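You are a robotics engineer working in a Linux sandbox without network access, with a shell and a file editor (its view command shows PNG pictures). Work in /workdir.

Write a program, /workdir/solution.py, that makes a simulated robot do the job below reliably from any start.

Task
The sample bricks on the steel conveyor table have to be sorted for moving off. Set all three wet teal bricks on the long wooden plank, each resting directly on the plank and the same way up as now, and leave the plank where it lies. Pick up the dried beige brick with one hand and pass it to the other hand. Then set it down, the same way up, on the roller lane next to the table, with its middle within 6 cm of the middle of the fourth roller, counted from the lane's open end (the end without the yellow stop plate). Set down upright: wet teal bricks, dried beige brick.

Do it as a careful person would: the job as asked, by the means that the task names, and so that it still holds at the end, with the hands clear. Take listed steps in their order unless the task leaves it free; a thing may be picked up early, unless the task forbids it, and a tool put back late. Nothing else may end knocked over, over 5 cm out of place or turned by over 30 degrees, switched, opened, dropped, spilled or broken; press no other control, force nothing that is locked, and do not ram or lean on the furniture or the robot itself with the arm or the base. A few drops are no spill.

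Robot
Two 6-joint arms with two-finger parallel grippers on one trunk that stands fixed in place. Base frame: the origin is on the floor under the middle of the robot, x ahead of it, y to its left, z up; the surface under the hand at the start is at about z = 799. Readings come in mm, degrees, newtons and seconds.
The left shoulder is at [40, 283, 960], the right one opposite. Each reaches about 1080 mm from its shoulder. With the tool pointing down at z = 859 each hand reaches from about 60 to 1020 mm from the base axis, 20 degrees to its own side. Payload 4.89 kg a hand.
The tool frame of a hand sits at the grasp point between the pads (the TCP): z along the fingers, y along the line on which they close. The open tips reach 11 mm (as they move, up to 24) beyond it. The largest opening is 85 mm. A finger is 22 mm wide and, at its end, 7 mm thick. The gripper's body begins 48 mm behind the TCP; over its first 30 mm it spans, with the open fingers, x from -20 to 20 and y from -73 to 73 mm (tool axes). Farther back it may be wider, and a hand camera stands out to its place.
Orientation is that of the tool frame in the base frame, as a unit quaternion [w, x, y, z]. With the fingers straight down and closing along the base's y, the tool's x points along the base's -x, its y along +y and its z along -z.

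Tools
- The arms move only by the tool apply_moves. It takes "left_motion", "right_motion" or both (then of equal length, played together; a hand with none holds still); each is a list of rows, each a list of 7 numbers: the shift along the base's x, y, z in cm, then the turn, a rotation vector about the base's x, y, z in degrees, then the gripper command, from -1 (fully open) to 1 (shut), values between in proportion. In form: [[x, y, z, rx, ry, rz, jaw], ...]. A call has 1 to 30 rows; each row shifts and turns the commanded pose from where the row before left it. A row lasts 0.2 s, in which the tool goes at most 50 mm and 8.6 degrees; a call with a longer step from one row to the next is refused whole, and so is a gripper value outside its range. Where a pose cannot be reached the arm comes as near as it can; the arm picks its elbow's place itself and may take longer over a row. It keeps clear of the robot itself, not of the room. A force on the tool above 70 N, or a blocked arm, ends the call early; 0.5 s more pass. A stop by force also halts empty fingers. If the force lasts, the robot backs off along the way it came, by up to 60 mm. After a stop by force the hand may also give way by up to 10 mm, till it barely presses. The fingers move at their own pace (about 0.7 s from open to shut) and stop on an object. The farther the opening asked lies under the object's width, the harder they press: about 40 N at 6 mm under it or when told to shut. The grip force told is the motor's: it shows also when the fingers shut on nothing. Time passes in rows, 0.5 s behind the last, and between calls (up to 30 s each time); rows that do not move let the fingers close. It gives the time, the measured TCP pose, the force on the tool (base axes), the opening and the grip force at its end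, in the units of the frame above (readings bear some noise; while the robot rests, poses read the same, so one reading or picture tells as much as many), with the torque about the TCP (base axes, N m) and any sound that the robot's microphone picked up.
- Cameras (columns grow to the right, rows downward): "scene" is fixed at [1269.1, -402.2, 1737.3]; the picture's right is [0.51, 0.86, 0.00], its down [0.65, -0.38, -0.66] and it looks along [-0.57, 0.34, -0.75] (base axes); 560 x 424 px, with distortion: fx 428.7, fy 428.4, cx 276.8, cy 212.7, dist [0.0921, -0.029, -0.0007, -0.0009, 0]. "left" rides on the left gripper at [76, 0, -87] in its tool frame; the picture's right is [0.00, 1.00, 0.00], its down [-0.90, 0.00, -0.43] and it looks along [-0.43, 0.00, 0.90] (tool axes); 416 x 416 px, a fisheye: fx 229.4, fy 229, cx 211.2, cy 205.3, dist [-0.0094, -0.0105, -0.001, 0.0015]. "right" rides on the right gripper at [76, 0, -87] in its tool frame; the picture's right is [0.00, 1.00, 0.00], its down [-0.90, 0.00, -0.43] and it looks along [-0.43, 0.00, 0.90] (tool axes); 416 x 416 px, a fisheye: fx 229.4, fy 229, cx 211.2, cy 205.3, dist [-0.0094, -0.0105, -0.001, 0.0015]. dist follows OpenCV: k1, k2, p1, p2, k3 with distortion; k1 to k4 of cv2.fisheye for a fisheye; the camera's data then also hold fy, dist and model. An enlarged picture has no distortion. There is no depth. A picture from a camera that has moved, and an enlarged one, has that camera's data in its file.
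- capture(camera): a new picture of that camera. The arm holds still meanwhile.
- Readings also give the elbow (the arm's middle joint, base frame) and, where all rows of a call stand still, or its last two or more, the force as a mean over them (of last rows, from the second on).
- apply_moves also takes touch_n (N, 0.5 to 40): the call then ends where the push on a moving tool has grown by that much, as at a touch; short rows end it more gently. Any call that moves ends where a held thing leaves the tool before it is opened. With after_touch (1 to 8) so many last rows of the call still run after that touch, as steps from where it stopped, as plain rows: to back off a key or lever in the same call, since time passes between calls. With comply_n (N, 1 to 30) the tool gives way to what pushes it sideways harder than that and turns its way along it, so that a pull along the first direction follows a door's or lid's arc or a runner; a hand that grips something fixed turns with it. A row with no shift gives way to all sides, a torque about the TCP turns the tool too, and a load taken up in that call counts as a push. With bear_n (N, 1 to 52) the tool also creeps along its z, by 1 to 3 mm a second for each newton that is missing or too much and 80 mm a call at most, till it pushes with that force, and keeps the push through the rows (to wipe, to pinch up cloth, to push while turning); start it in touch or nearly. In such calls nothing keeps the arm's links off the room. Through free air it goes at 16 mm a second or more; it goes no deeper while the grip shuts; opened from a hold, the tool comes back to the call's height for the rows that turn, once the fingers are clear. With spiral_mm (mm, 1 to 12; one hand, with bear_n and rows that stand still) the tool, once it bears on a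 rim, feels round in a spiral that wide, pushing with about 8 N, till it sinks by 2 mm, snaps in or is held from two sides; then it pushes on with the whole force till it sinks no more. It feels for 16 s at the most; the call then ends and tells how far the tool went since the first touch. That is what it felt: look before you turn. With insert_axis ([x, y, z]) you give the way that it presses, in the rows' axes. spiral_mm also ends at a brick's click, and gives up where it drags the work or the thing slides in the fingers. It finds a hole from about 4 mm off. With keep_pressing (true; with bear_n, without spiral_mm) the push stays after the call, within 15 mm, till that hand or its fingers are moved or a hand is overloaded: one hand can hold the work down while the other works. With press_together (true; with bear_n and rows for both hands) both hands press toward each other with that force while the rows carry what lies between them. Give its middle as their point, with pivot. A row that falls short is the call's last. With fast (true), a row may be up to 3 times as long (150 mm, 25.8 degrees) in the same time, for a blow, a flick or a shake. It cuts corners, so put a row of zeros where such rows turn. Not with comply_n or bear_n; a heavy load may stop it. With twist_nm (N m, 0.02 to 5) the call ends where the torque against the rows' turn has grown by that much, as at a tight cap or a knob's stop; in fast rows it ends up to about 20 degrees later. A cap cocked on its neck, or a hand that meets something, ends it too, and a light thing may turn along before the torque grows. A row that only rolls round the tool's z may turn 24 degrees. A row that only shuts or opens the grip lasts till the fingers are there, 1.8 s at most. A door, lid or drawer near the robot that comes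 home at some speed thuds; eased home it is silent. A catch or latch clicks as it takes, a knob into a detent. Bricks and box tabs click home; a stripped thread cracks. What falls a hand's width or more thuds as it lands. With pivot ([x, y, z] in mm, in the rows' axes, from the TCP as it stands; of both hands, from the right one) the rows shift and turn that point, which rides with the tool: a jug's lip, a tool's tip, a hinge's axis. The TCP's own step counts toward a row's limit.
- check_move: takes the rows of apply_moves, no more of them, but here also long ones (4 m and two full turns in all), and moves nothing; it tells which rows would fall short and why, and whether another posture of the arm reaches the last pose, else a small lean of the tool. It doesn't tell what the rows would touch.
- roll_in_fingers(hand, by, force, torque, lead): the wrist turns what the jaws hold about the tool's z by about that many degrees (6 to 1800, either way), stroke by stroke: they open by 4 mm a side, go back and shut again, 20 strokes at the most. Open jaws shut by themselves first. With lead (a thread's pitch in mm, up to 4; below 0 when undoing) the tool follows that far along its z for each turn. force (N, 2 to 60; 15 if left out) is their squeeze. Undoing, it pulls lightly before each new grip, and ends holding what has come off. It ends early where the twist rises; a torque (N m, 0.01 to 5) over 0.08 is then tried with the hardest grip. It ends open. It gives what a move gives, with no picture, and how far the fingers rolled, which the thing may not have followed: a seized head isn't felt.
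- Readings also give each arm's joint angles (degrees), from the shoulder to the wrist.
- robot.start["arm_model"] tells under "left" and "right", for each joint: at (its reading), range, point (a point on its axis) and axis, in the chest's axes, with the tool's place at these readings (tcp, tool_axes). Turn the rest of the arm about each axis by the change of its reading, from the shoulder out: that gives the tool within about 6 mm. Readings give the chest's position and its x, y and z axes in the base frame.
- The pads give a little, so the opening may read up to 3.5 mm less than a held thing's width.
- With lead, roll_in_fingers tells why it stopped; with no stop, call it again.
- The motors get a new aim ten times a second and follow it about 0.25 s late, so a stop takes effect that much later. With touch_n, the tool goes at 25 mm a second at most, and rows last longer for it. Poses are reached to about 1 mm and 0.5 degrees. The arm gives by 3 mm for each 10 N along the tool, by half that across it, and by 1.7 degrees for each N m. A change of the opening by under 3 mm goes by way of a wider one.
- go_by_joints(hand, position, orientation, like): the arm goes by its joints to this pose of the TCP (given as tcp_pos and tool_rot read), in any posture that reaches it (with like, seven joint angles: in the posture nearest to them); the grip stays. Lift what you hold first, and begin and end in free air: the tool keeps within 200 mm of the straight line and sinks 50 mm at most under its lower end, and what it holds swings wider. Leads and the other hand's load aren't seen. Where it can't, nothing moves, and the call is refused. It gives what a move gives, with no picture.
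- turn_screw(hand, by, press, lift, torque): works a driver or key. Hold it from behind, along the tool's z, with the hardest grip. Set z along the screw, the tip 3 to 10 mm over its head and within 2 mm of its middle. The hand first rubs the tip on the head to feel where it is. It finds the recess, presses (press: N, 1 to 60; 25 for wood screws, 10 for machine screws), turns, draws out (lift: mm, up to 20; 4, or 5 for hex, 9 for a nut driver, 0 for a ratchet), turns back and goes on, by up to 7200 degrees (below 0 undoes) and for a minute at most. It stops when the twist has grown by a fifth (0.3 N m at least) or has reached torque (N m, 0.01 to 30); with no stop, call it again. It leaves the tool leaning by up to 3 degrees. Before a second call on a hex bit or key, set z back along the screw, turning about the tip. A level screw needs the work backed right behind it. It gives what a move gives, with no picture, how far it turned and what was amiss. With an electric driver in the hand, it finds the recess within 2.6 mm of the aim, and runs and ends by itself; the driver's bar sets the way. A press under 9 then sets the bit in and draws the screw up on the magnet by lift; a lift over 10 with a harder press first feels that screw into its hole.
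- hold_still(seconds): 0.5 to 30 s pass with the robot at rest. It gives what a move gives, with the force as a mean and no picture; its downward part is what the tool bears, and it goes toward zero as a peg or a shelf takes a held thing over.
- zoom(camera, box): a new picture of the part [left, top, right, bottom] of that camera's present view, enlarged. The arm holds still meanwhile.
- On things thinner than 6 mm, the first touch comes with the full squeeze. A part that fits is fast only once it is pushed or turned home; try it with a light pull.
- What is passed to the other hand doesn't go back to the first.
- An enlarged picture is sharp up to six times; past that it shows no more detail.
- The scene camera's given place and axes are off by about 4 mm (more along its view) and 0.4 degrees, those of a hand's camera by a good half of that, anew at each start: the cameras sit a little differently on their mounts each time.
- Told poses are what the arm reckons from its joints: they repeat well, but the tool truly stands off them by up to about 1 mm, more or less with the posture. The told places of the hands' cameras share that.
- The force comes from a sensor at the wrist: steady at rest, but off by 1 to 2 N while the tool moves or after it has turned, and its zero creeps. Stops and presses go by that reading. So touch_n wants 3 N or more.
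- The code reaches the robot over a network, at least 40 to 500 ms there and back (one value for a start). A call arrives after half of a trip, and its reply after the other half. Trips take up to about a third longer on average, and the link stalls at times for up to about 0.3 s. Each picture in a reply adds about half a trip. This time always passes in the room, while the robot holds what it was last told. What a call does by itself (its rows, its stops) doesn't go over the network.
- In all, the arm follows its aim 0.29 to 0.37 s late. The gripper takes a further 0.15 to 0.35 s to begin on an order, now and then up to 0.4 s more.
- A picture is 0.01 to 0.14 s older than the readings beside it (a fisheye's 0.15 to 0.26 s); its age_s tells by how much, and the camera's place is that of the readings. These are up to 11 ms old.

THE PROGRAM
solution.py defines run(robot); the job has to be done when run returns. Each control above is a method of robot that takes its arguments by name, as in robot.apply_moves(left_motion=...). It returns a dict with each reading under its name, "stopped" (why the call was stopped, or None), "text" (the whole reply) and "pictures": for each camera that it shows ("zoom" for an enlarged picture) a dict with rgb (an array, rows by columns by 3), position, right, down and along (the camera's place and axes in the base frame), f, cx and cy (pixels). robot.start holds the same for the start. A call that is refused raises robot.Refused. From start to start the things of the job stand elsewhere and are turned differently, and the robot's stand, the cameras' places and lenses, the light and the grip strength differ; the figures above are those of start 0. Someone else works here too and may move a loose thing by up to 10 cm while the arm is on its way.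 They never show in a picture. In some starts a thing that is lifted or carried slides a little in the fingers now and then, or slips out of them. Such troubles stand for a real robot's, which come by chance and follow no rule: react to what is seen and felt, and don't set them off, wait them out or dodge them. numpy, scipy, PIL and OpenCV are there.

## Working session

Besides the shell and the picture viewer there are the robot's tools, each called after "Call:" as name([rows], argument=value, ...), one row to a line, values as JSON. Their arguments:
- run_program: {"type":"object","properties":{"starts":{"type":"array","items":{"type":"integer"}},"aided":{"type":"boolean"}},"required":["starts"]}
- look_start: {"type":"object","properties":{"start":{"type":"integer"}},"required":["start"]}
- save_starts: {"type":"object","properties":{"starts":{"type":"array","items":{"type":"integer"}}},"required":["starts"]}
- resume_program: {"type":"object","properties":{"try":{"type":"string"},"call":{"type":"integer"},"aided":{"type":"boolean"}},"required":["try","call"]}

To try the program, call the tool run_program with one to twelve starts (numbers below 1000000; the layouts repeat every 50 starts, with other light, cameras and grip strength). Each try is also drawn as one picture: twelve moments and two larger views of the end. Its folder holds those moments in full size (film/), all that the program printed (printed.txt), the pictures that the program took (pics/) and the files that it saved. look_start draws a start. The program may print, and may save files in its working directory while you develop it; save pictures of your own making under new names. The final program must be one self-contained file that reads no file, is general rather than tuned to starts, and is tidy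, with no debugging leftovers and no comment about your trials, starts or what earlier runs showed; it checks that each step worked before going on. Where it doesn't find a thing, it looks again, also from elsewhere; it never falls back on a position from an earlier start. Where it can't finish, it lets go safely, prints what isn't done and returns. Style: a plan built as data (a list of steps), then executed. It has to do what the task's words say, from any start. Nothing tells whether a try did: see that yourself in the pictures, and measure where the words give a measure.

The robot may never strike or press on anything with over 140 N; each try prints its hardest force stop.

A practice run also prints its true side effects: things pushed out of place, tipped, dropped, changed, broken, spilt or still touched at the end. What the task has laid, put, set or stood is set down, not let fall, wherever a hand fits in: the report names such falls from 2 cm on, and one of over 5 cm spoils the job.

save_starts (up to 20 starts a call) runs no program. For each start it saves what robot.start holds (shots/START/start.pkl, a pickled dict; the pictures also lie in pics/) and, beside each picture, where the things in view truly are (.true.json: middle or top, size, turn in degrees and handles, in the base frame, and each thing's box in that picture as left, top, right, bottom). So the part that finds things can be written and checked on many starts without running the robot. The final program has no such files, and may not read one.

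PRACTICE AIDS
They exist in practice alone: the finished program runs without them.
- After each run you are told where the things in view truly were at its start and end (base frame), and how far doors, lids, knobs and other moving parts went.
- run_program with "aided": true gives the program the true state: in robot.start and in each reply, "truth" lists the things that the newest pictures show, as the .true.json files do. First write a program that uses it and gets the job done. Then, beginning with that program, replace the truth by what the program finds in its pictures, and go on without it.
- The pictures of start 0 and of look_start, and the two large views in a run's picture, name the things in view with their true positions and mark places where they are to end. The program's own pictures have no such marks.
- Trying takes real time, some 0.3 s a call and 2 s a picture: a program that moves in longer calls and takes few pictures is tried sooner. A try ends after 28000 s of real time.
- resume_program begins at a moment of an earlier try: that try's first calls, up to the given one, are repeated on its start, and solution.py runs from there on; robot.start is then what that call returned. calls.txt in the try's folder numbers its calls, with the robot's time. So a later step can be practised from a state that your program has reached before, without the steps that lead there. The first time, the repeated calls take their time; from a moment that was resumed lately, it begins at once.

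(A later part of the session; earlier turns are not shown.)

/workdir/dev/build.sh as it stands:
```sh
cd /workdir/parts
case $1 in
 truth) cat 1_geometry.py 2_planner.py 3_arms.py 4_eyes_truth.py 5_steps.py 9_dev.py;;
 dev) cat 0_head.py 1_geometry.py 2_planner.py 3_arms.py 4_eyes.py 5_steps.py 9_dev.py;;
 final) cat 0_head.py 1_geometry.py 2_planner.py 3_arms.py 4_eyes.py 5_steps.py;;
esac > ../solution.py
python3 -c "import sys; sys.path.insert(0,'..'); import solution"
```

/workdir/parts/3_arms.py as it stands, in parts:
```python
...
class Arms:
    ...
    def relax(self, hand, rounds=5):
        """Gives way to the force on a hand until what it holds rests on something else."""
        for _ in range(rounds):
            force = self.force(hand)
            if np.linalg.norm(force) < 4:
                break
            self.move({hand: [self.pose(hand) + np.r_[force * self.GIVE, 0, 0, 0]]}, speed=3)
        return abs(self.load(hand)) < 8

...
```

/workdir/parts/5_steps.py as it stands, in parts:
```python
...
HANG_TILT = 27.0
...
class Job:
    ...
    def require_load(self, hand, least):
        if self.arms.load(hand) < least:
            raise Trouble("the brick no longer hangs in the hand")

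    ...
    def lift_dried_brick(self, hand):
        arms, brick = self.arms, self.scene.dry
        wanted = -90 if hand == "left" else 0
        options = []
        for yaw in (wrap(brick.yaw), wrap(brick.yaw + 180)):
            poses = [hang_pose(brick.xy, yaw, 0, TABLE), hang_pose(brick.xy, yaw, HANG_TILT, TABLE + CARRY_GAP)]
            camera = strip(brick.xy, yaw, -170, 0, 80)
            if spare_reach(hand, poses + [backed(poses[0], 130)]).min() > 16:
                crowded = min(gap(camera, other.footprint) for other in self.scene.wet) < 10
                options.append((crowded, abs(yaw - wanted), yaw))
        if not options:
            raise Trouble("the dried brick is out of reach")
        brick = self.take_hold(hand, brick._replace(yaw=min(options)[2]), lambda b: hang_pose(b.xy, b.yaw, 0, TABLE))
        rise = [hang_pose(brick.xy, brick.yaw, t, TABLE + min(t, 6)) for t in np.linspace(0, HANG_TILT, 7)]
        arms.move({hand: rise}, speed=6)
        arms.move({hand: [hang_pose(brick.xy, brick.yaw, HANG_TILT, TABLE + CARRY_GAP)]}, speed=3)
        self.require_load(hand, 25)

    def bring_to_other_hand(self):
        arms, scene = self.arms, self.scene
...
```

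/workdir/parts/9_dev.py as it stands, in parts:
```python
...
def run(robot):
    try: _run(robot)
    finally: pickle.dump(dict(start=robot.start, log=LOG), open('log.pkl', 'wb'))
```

Call:
run_program(starts=[3], aided=true)

```text
start 3: the program ran to its end; ended at 314 s after 127 calls; force stops 0; side effects: none; picture: runs/010_start3/film.png
truly, at the start (base frame, mm): wet brick middle [631.0, 475.0, 860.0], turned 29.0 degrees; wooden plank middle [903.0, 379.0, 811.0], turned 180.0 degrees; wet brick middle [696.0, -64.0, 860.0], turned -10.0 degrees; wet brick middle [683.0, 216.0, 860.0], turned 79.0 degrees; dried brick middle [648.0, 738.0, 856.0], turned 113.0 degrees; roller lane top [620.0, -330.0, 800.0], turned -90.0 degrees; first lane roller middle [525.0, -330.0, 780.0], turned to 0.0 degrees (shut 0.0, open 360.0); second lane roller middle [569.0, -330.0, 780.0], turned to 0.0 degrees (shut 0.0, open 360.0); third lane roller middle [613.0, -330.0, 780.0], turned to 0.0 degrees (shut 0.0, open 360.0); fourth lane roller middle [657.0, -330.0, 780.0], turned to 0.0 degrees (shut 0.0, open 360.0); fifth lane roller middle [701.0, -330.0, 780.0], turned to 0.0 degrees (shut 0.0, open 360.0); sixth lane roller middle [745.0, -330.0, 780.0], turned to 0.0 degrees (shut 0.0, open 360.0); seventh lane roller middle [789.0, -330.0, 780.0], turned to 0.0 degrees (shut 0.0, open 360.0)
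truly, at the end (base frame, mm): wet brick middle [880.0, 434.0, 882.0], turned 0.0 degrees; wooden plank middle [904.0, 379.0, 811.0], turned 180.0 degrees; wet brick middle [880.0, 77.0, 882.0], turned 0.0 degrees; wet brick middle [879.0, 288.0, 882.0], turned 179.0 degrees; dried brick middle [659.0, -330.0, 856.0], turned 0.0 degrees; roller lane top [620.0, -330.0, 800.0], turned -90.0 degrees
truly, parts that move: first lane roller turns from 0 (shut) to 360 (open) degrees: 0 at the start, 0 to 0 on the way, 0 at the end; second lane roller turns from 0 (shut) to 360 (open) degrees: 0 at the start, 0 to 0 on the way, 0 at the end; third lane roller turns from 0 (shut) to 360 (open) degrees: 0 at the start, 0 to 0 on the way, 0 at the end; fourth lane roller turns from 0 (shut) to 360 (open) degrees: 0 at the start, 0 to 0 on the way, 0 at the end; fifth lane roller turns from 0 (shut) to 360 (open) degrees: 0 at the start, 0 to 0 on the way, 0 at the end; sixth lane roller turns from 0 (shut) to 360 (open) degrees: 0 at the start, 0 to 0 on the way, 0 at the end; seventh lane roller turns from 0 (shut) to 360 (open) degrees: 0 at the start, 0 to 0 on the way, 0 at the end; speed dial turns from -60 (shut) to 60 (open) degrees: 0 at the start, 0 to 0 on the way, 0 at the end
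  0.3] F [  1.5   0.5 -29.1] M [0.19, 0.13, 0.12] w 71.3 g 20.7 | [558.0, 71.0, 908.0] y90.0 t23 in [  1.8  -0.8 -44.8] 
261 set_on_la:564 r [557.3  40.4 979.2  46.7  -0.1   0. ] F [  2.9   0.  -29.8] M [0.32, 0.39, 0.11] w 71.3 g 20.7 | [559.0, 41.0, 934.0] y47.0 t23 in [  1.6  -0.7 -45.2] 
266 set_on_la:564 r [557.5   9.5 978.7   0.2  -0.2  -0.3] F [  3.   -2.  -30.5] M [0.24, 0.56, 0.09] w 71.3 g 20.2 | [559.0, 9.0, 934.0] y0.0 t24 in [  1.2  -0.3 -44.7] 
269 set_on_la:565 r [557.8  10.1 999.6  -0.3   0.1   0.5] F [  2.9  -2.9 -31.4] M [0.39, 0.51, 0.07] w 71.3 g 20.5 | [559.0, 10.0, 954.0] y0.0 t24 in [  1.6  -0.2 -45.6] 
274 set_on_la:572 r [ 628.4 -159.6 1000.    -0.2   -0.1    0.1] F [  3.1  -1.8 -30.2] M [0.22, 0.58, 0.09] w 71.3 g 21.5 | [630.0, -160.0, 955.0] y0.0 t24 in [  1.7  -0.3 -45. ] 
279 set_on_la:572 r [ 698.6 -328.6 1000.3   -0.1    0.1   -0.2] F [  2.8  -1.8 -31.1] M [0.22, 0.52, 0.08] w 71.3 g 20.8 | [700.0, -329.0, 955.0] y0.0 t24 in [  1.2  -0.5 -45.3] 
   held [ 1.2 -0.5 -2.3] 0.0 24 [ 698.8 -328.5  957.3   -0.1    0.1   27. ]
284 set_on_la:575 r [ 699.2 -330.2  949.7    0.1    0.1   -0. ] F [  3.8  -2.6 -30.2] M [0.34, 0.61, 0.1] w 71.3 g 21.6 | [701.0, -330.0, 904.0] y0.0 t24 in [  1.8   0.1 -45.7] 
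290 set_on_la:576 r [ 640.3 -329.7  899.8   -0.1   -0.1  -27.1] F [ -1.6  -3.9 -20.5] M [0.33, 0.41, -0.17] w 71.3 g 21.2 | [661.0, -330.0, 857.0] y0.0 t1 in [ -1.   -0.2 -47.5] 
292 relax:377 r [ 640.5 -330.2  899.     0.1   -0.1  -27.2] F [ 3.1 -1.8 -5.9] M [0.43, 0.26, -0.11] w 71.3 g 20.7 | [661.0, -330.0, 856.0] y0.0 t0 in [ -1.4   0.3 -47.6] 
294 relax:377 r [ 640.4 -330.2  899.2   -0.     0.   -27.4] F [4.  0.8 0.7] M [-0.34, 0.35, 0.14] w 71.3 g 20.7 | [661.0, -330.0, 856.0] y0.0 t0 in [ -1.6   0.2 -47.8] 
296 relax:377 r [ 640.4 -330.2  899.     0.     0.1  -27.3] F [ 3.9 -0.7  1.4] M [0.13, 0.39, 0.44] w 71.3 g 20.8 | [661.0, -330.0, 856.0] y0.0 t0 in [ -1.4   0.1 -47.7] 
297 relax:377 r [ 640.4 -330.2  898.7   -0.     0.   -27.2] F [ 3.  -3.5  0.8] M [0.88, 0.54, -0.11] w 71.3 g 21.1 | [661.0, -330.0, 856.0] y0.0 t0 in [ -1.2   0.2 -47.4] 
299 relax:377 r [ 640.5 -330.2  898.5   -0.     0.   -27.2] F [-0.2 -1.2  0.3] M [1.15, 0.48, -0.03] w 71.3 g 20.8 | [661.0, -330.0, 856.0] y0.0 t0 in [ -1.2   0.2 -47.2] 
   survey [('dri', 659.0, -330.0, 856.0, 0.0, 0), ('wet', 879.0, 288.0, 882.0, 179.0, 0), ('wet', 880.0, 77.0, 882.0, 0.0, 0), ('wet', 880.0, 434.0, 882.0, 0.0, 0), ('woo', 904.0, 379.0, 811.0, 180.0, 0)] [ 657. -330.]
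```

```bash
cd /workdir; cut -c1-215 runs/010_start3/printed.txt | sed -e 's/  */ /g' | head -62
```

```text
 survey [('dri', 648.0, 738.0, 856.0, 113.0, 0), ('wet', 631.0, 475.0, 860.0, 29.0, 0), ('wet', 683.0, 216.0, 860.0, 79.0, 0), ('wet', 696.0, -64.0, 860.0, -10.0, 0), ('woo', 903.0, 379.0, 811.0, 180.0, 0)] [ 657.
22 close_on:469 l [705.3 517. 898.2 29.2 0.1 0.2] F [-3.7 1.8 1.2] M [0.4, -0.23, 0.32] w 76.0 g 20.5 | [631.0, 475.0, 860.0] y29.0 t0 in [-85.2 -0.5 -38.5] 
25 load_wet_:491 l [676.7 499.6 946.1 29.3 0. -13.1] F [ -3.3 -4.3 -26.5] M [0.15, -0.11, 0.29] w 76.0 g 20.5 | [612.0, 464.0, 888.0] y29.0 t14 in [-85.1 0.6 -39.9] 
31 load_wet_:494 l [817.1 436.6 951.9 -0.5 -0.1 -14.7] F [ 2.8 3.4 -20.5] M [-0.63, -0.03, -0.0] w 76.0 g 20.3 | [745.0, 437.0, 890.0] y-1.0 t15 in [-85.5 -0.1 -41.6] 
35 load_wet_:498 l [904.6 433.8 974.6 -0. -0.1 -24.5] F [ -6.1 2.1 -26.5] M [-0.37, -0.02, -0.11] w 76.0 g 20.6 | [842.0, 434.0, 904.0] y-1.0 t22 in [-86.2 0.3 -38.3] 
39 load_wet_:500 l [965.4 434.2 926. 0.2 -0. -12.4] F [ -9.7 1.6 -18.6] M [-0.19, 0.26, -0.04] w 76.0 g 20.4 | [880.0, 434.0, 882.0] y0.0 t0 in [-92.9 0.2 -24.6] 
40 relax:377 l [965.6 434.2 926.1 0.2 -0. -13. ] F [-5.2 1.9 -8.4] M [-0.87, 0.17, 0.06] w 76.0 g 20.2 | [880.0, 434.0, 882.0] y0.0 t0 in [-93.3 0.2 -23.8] 
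42 relax:377 l [965.7 434.3 926.2 0.2 -0. -13.3] F [-0.6 4.6 -1.8] M [-0.74, 0.01, 0.26] w 76.0 g 20.3 | [880.0, 434.0, 882.0] y0.0 t0 in [-93.6 0.1 -23.3] 
44 relax:377 l [965.6 434.3 926.1 0.3 -0.2 -13.4] F [ 2.9 -1.4 2.5] M [0.27, -0.21, -0.18] w 76.0 g 20.3 | [880.0, 434.0, 882.0] y0.0 t0 in [-93.5 0.3 -23. ] 
45 relax:377 l [965.6 434.4 926. 0.3 -0.2 -13.4] F [ 4.1 -1.7 1.1] M [-0.42, 0.09, -0.11] w 76.0 g 20.4 | [880.0, 434.0, 882.0] y0.0 t0 in [-93.5 0.2 -22.9] 
47 relax:377 l [965.6 434.4 925.9 0.3 -0.2 -13.3] F [1.4 0.2 2.5] M [-1.0, -0.15, 0.11] w 76.0 g 20.3 | [880.0, 434.0, 882.0] y0.0 t0 in [-93.4 0.2 -23. ] 
 survey [('dri', 648.0, 738.0, 856.0, 113.0, 0), ('wet', 683.0, 216.0, 860.0, 79.0, 0), ('wet', 696.0, -64.0, 860.0, -10.0, 0), ('wet', 880.0, 434.0, 882.0, 0.0, 0), ('woo', 903.0, 379.0, 811.0, 180.0, 0)] [ 657. 
75 close_on:469 l [ 667.2 132.6 898.2 -100.7 0.3 0.4] F [0.3 2.4 0.7] M [0.15, -0.05, 0.49] w 76.0 g 20.5 | [683.0, 216.0, 860.0] y79.0 t0 in [-84.6 -0.2 -38.7] 
79 load_wet_:491 l [ 671.3 163.1 948. -101. -0.4 -14. ] F [ -1.4 2.7 -26.2] M [0.34, -0.01, 0.37] w 76.0 g 20.3 | [685.0, 234.0, 889.0] y79.0 t14 in [-84.3 0.3 -39.8] 
84 load_wet_:494 l [693. 100.4 950.5 -87.8 0.3 -14.1] F [ -1.1 -3.9 -20.6] M [-0.18, 0.2, 0.07] w 76.0 g 20.3 | [691.0, 173.0, 888.0] y92.0 t14 in [-85.6 0.4 -43. ] 
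90 load_wet_:494 l [818. 148.2 948.8 -42.9 0.2 -13.7] F [ 1.2 -6.6 -21.3] M [0.4, 0.34, -0.16] w 76.0 g 20.0 | [764.0, 199.0, 885.0] y137.0 t12 in [-87.2 0.3 -44.4] 
95 load_wet_:494 l [843.8 287.5 948.2 -0.8 0.3 -13.9] F [ -2. -6.8 -24.1] M [0.84, -0.4, -0.13] w 76.0 g 20.5 | [769.0, 289.0, 883.0] y179.0 t11 in [-88.3 0.1 -45.3] 
99 load_wet_:498 l [905.3 288.1 977.5 0.1 0.1 -24.7] F [ -8. -9.6 -29. ] M [1.39, -0.44, 0.02] w 76.0 g 20.8 | [843.0, 288.0, 900.0] y180.0 t20 in [-89. -0.1 -44.4] 
103 load_wet_:500 l [964.2 288.7 934. -0. -0.1 -12.9] F [-16.7 -10.9 -7.6] M [1.61, -0.39, -0.08] w 76.0 g 20.7 | [878.0, 289.0, 882.0] y180.0 t0 in [-95.6 0.4 -31.5] 
105 relax:377 l [964.5 288.6 934. 0.1 -0.1 -13. ] F [-6. -4.8 -2.6] M [1.44, -0.17, 0.07] w 76.0 g 21.2 | [879.0, 289.0, 882.0] y180.0 t0 in [-95. 0.7 -31.5] 
106 relax:377 l [964.5 288.5 933.9 0.1 -0. -13.3] F [-5.1 -5.9 -1.1] M [1.13, -0.51, -0.1] w 76.0 g 20.2 | [879.0, 289.0, 882.0] y180.0 t0 in [-95.2 0.7 -30.8] 
108 relax:377 l [964.5 288.3 933.9 0. 0.1 -13.4] F [-3.3 -4.5 -0.4] M [0.98, -0.41, -0.08] w 76.0 g 20.4 | [879.0, 288.0, 882.0] y179.0 t0 in [-95.2 -0.4 -30.6] 
109 relax:377 l [964.3 288. 934. -0.1 0.2 -13.4] F [-3.2 -2.6 -0.2] M [0.99, -0.28, 0.07] w 76.0 g 20.0 | [879.0, 288.0, 882.0] y179.0 t0 in [-95. -0.3 -30.7] 
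111 relax:377 l [964.4 287.7 933.9 -0.1 0.2 -13.4] F [-0.8 -3.4 -0.5] M [1.39, -0.3, -0.27] w 76.0 g 20.7 | [879.0, 288.0, 882.0] y179.0 t0 in [-95.1 -0. -30.6] 
 survey [('dri', 648.0, 738.0, 856.0, 113.0, 0), ('wet', 696.0, -64.0, 860.0, -10.0, 0), ('wet', 879.0, 288.0, 882.0, 179.0, 0), ('wet', 880.0, 434.0, 882.0, 0.0, 0), ('woo', 904.0, 379.0, 811.0, 180.0, 0)] [ 657.
139 close_on:469 l [780.6 -77.8 898.4 -9.8 0.2 -0.2] F [ 2.4 3.7 -0.2] M [-0.33, 0.07, 0.36] w 76.0 g 20.7 | [696.0, -64.0, 860.0] y-10.0 t0 in [-85.9 -0.9 -38.1] 
143 load_wet_:491 l [747.9 -74.1 947.2 -10. 0. -13.3] F [ -4.5 -1.1 -25.9] M [0.1, -0.14, 0.23] w 76.0 g 20.7 | [675.0, -61.0, 889.0] y-10.0 t14 in [-85.4 0.2 -39.7] 
148 load_wet_:494 l [665.1 51.8 949.1 26.2 -0.1 -14.2] F [ -0.5 -3.5 -22.4] M [0.31, -0.3, -0.09] w 76.0 g 20.4 | [599.0, 19.0, 888.0] y26.0 t13 in [-86.5 -0.1 -41.1] 
154 load_wet_:494 l [717.4 128.7 951.6 31.3 -0.1 -14.3] F [ -0.7 -3. -22.3] M [0.08, -0.51, -0.13] w 76.0 g 20.7 | [655.0, 91.0, 888.0] y31.0 t13 in [-86.4 0.3 -43.6] 
159 load_wet_:494 l [836.9 77.6 950.4 -0. -0.3 -14.1] F [ -2. -0.6 -23.5] M [-0.15, 0.01, -0.12] w 76.0 g 20.4 | [762.0, 77.0, 885.0] y0.0 t12 in [-88.6 -0.3 -45.1] 
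163 load_wet_:498 l [906.8 78.1 975.4 -0.2 0.2 -24.7] F [ -6.3 -2.7 -27.1] M [0.17, -0.11, 0.06] w 76.0 g 21.0 | [843.0, 78.0, 900.0] y-1.0 t20 in [-89.5 -0.5 -41.8] 
167 load_wet_:500 l [965.6 76.9 932.7 0.1 0.1 -22.8] F [-11.5 -2.9 -8.2] M [0.55, -0.16, -0.12] w 76.0 g 20.6 | [880.0, 77.0, 882.0] y0.0 t0 in [-98.6 0.2 -13.5] 
168 relax:377 l [965.7 77. 932.7 0.1 0.1 -23.2] F [ 0.9 -4.7 -0.7] M [0.88, -0.45, -0.33] w 76.0 g 20.3 | [880.0, 77.0, 882.0] y0.0 t0 in [-98.7 0.1 -12.9] 
170 relax:377 l [965.6 77. 932.6 0.1 0.1 -23.3] F [-0.9 -0.7 2.5] M [-0.11, -0.23, 0.13] w 76.0 g 20.4 | [880.0, 77.0, 882.0] y0.0 t0 in [-98.6 0.1 -12.6] 
 survey [('dri', 648.0, 738.0, 856.0, 113.0, 0), ('wet', 879.0, 288.0, 882.0, 179.0, 0), ('wet', 880.0, 77.0, 882.0, 0.0, 0), ('wet', 880.0, 434.0, 882.0, 0.0, 0), ('woo', 904.0, 379.0, 811.0, 180.0, 0)] [ 657. -3
196 close_on:469 l [640.2 756.3 894.5 -66.9 -0.3 -26.8] F [-1.1 -1.2 0.1] M [0.75, -0.05, -0.25] w 71.6 g 20.9 | [648.0, 738.0, 856.0] y113.0 t0 in [ 0.4 0.2 -43.3] 
203 lift_drie:521 l [648.1 738. 953.4 -67.7 0.3 -0.4] F [ 0.7 0.8 -30.7] M [-0.13, -0.1, -0.02] w 71.3 g 21.2 | [648.0, 738.0, 902.0] y112.0 t25 in [ -0.4 -0.3 -51.4] 
206 lift_drie:522 l [648.2 738.2 970.3 -66.7 0.3 0. ] F [ 0.7 0. -30.9] M [-0.1, -0.0, -0.0] w 71.3 g 20.3 | [648.0, 739.0, 919.0] y113.0 t26 in [ -0.8 -0.1 -51.3] 
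211 bring_to_:531 l [578.4 556.4 970.4 -73.2 -0.4 -0.2] F [ 0.6 1.1 -30.3] M [-0.12, -0.17, -0.0] w 71.3 g 20.5 | [578.0, 557.0, 919.0] y106.0 t25 in [ -0.9 0.2 -51.4] 
217 bring_to_:531 l [567.7 312.5 969.7 -81.6 -0.3 0.3] F [ 1. 1.8 -30.8] M [-0.18, -0.25, -0.01] w 71.3 g 20.8 | [567.0, 313.0, 918.0] y98.0 t26 in [ -0.3 -0.3 -51.7] 
223 bring_to_:531 l [557.3 69.2 969.6 -89.9 -0.2 0.2] F [ 0.8 2.7 -30.2] M [-0.12, -0.41, -0.0] w 71.3 g 21.0 | [557.0, 70.0, 919.0] y90.0 t25 in [ -0.6 -0.1 -50.6] 
228 pass_drie:538 l [557.4 69.3 969.6 -89.8 -0.2 0.2] F [ 1.2 2.2 -30.7] M [-0.15, -0.35, -0.01] w 71.3 g 20.6 | [557.0, 70.0, 919.0] y90.0 t25 in [ -0.6 -0.3 -50.6] 
230 pass_drie:539 l [557.3 69.3 969.6 -89.8 -0.2 0.2] F [ 1.1 2.2 -30.5] M [-0.16, -0.34, -0.02] w 71.3 g 21.1 | [557.0, 70.0, 919.0] y90.0 t25 in [ -0.6 -0.2 -50.6] 
 held [-0.1 0.6 -7.6] 90.0 25 [557.1 69.4 926.6 -89.9 -0.2 27. ]
234 pass_drie:542 l [557.2 69.1 969.6 -89.9 -0.2 0.2] F [ 0.7 2.2 -30.4] M [-0.11, -0.35, -0.01] w 71.3 g 20.6 | [557.0, 70.0, 919.0] y90.0 t25 in [ -0.8 -0.1 -50.6] 
237 close_on:469 l [557.5 69.1 969.7 -89.8 -0.2 0.2] F [ 2.7 1.7 -30.4] M [-0.14, -0.33, 0.1] w 71.3 g 20.7 | [558.0, 70.0, 918.0] y90.0 t25 in [ -0.8 0.6 -51.7] 
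237 close_on:469 r [557.1 36. 945.1 90. 0.1 -51.9] F [-0.5 0.5 -0.1] M [0.1, -0.02, -0.03] w 71.3 g 20.5 | [558.0, 70.0, 918.0] y90.0 t25 in [ -0.3 -1. -43.5] 
242 pass_drie:552 l [557.5 111.2 953.7 -89.7 -0.4 -51.2] F [ 0.9 0.2 -17.1] M [-0.0, 0.26, 0.01] w 71.3 g 20.8 | [558.0, 73.0, 915.0] y90.0 t19 in [ -6.2 0.6 -54. ] 
242 pass_drie:552 r [557.3 69.3 958.7 90.2 0.4 -0.4] F [ 1.4 0.1 -11.7] M [0.32, -0.33, 0.14] w 71.3 g 21.2 | [558.0, 73.0, 915.0] y90.0 t19 in [ 3.4 -1. -43.7] 
244 relax:377 l [557.4 111.2 950.7 -89.7 -0.4 -51.4] F [ 1.2 0.7 -9.8] M [0.01, 0.18, 0.02] w 71.3 g 20.5 | [557.0, 73.0, 912.0] y90.0 t19 in [ -6.4 -0.3 -54. ] 
244 relax:377 r [557.2 69.6 955.7 90.2 0.3 -0. ] F [ 0.8 0.6 -19.8] M [0.27, 0.03, 0.15] w 71.3 g 20.9 | [557.0, 73.0, 912.0] y90.0 t19 in [ 3.4 -0.1 -43.7] 
246 relax:377 l [557.5 111.4 948.6 -89.7 -0.3 -51.6] F [ 1.3 -1. -3. ] M [-0.1, 0.18, 0.05] w 71.3 g 21.2 | [557.0, 73.0, 910.0] y90.0 t19 in [ -6.4 -0.5 -54.1] 
246 relax:377 r [557.3 69.8 953.8 90.2 0.3 0.3] F [ 1.2 1.6 -26.5] M [0.22, 0.1, 0.18] w 71.3 g 20.4 | [557.0, 73.0, 910.0] y90.0 t19 in [ 3.4 0. -43.8] 
248 release:382 r [557.5 69.6 952.7 90.2 0.3 0.3] F [ 2.1 -0.7 -29.6] M [0.29, 0.01, 0.13] w 71.3 g 20.9 | [558.0, 73.0, 909.0] y90.0 t20 in [ 3.6 -0.8 -43.7] 
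250 release:383 r [557.5 69.6 952.8 90.2 0.3 0.3] F [ 2. 0.2 -29.4] M [0.26, 0.12, 0.12] w 71.3 g 20.3 | [558.0, 72.0, 909.0] y90.0 t22 in [ 2.6 -0.8 -43.8] 
255 pass_drie:556 r [557.5 69.5 952.8 90.2 0.3 0.3] F [ 1.5 0.5 -29.1] M [0.19, 0.13, 0.12] w 71.3 g 20.7 | [558.0, 71.0, 908.0] y90.0 t23 in [ 1.8 -0.8 -44.8] 
261 set_on_la:564 r [557.3 40.4 979.2 46.7 -0.1 0. ] F [ 2.9 0. -29.8] M [0.32, 0.39, 0.11] w 71.3 g 20.7 | [559.0, 41.0, 934.0] y47.0 t23 in [ 1.6 -0.7 -45.2] 
266 set_on_la:564 r [557.5 9.5 978.7 0.2 -0.2 -0.3] F [ 3. -2. -30.5] M [0.24, 0.56, 0.09] w 71.3 g 20.2 | [559.0, 9.0, 934.0] y0.0 t24 in [ 1.2 -0.3 -44.7] 
269 set_on_la:565 r [557.8 10.1 999.6 -0.3 0.1 0.5] F [ 2.9 -2.9 -31.4] M [0.39, 0.51, 0.07] w 71.3 g 20.5 | [559.0, 10.0, 954.0] y0.0 t24 in [ 1.6 -0.2 -45.6] 
274 set_on_la:572 r [ 628.4 -159.6 1000. -0.2 -0.1 0.1] F [ 3.1 -1.8 -30.2] M [0.22, 0.58, 0.09] w 71.3 g 21.5 | [630.0, -160.0, 955.0] y0.0 t24 in [ 1.7 -0.3 -45. ] 
279 set_on_la:572 r [ 698.6 -328.6 1000.3 -0.1 0.1 -0.2] F [ 2.8 -1.8 -31.1] M [0.22, 0.52, 0.08] w 71.3 g 20.8 | [700.0, -329.0, 955.0] y0.0 t24 in [ 1.2 -0.5 -45.3] 
 held [ 1.2 -0.5 -2.3] 0.0 24 [ 698.8 -328.5 957.3 -0.1 0.1 27. ]
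```

View /workdir/runs/010_start3/film.png

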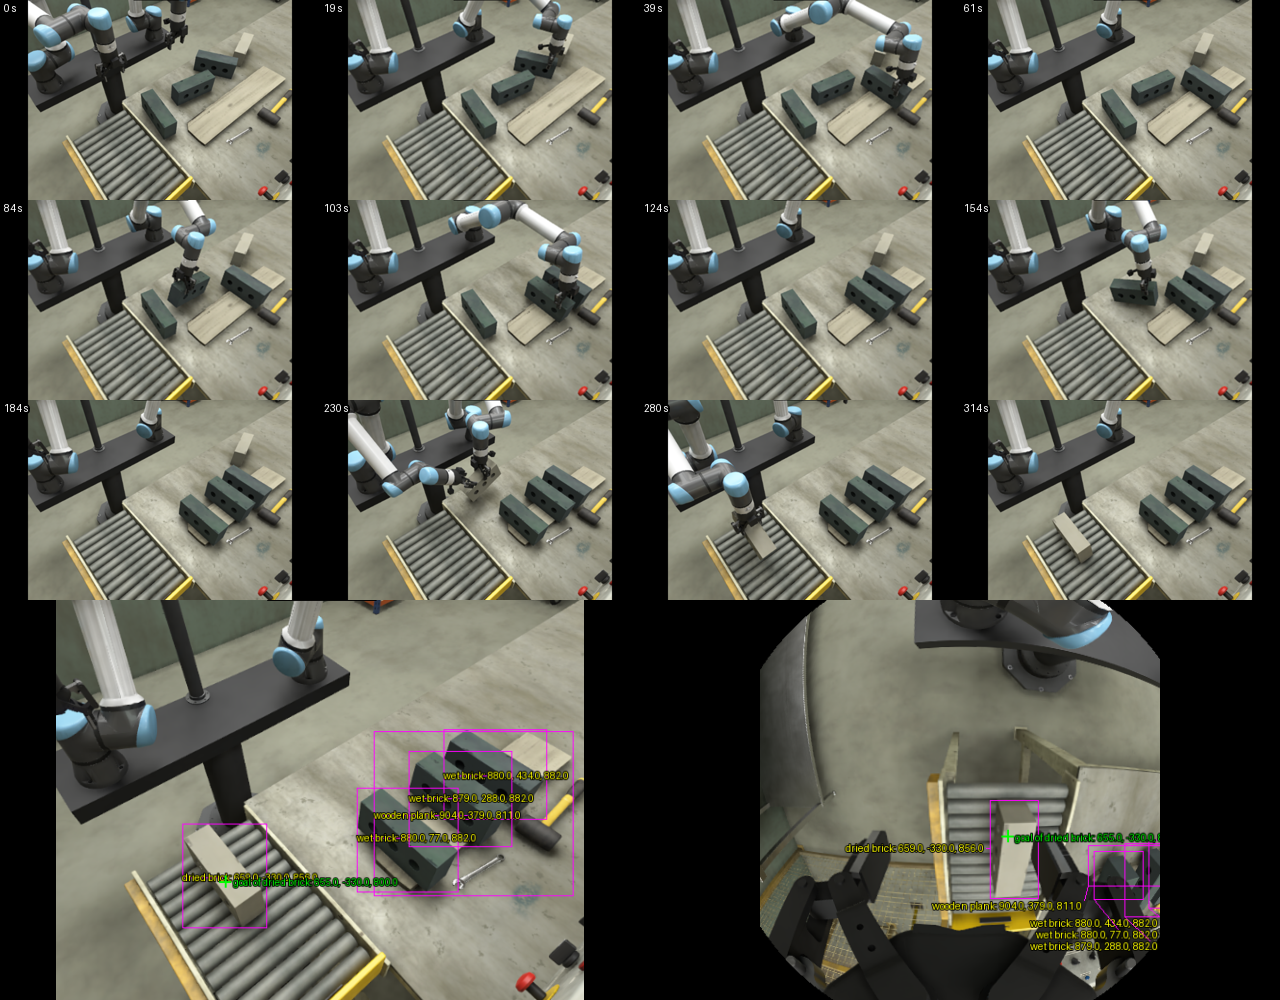

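```bash
cd /workdir; ls -la --time-style=full-iso runs/010_start3 | head -12; python3 - <<'E'
s=open('parts/5_steps.py').read()
s=s.replace("TABLE + min(t, 6)) for t in np.linspace(0, HANG_TILT, 7)]","TABLE) for t in np.linspace(0, HANG_TILT, 7)]")
s=s.replace("CARRY_GAP)]}, speed=3)\n        self.require_load(hand, 25)\n\n    def bring","CARRY_GAP - 8)]}, speed=3)\n        self.require_load(hand, 25)\n\n    def bring")
open('parts/5_steps.py','w').write(s)
s=open('parts/3_arms.py').read()
s=s.replace("if np.linalg.norm(force) < 4:","if np.all(np.abs(force) < [6, 6, 4]):")
open('parts/3_arms.py','w').write(s)
s=open('parts/9_dev.py').read()
s=s.replace("    finally: pickle","    finally: print('.\\n' * 900); pickle")
open('parts/9_dev.py','w').write(s)
E
sh dev/build.sh truth
```

```text
total 24440
drwxr-xr-x  4 agent agent     4096 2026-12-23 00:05:11.548057559 +0000 .
drwxr-xr-x 18 agent agent     4096 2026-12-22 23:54:47.776031250 +0000 ..
-rw-r--r--  1 agent agent     2738 1970-01-01 00:00:00.000000000 +0000 calls.txt
drwxr-xr-x  2 agent agent     4096 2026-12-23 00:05:11.488057557 +0000 film
-rw-r--r--  1 agent agent  1455555 1970-01-01 00:00:00.000000000 +0000 film.png
-rw-r--r--  1 agent agent 23502259 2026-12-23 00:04:36.532056082 +0000 log.pkl
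drwxr-xr-x  2 agent agent     4096 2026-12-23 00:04:36.500008960 +0000 pics
-rw-r--r--  1 agent agent    12046 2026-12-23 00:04:36.512056081 +0000 printed.txt
-rw-r--r--  1 agent agent    30435 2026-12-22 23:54:47.780031250 +0000 solution.py
```

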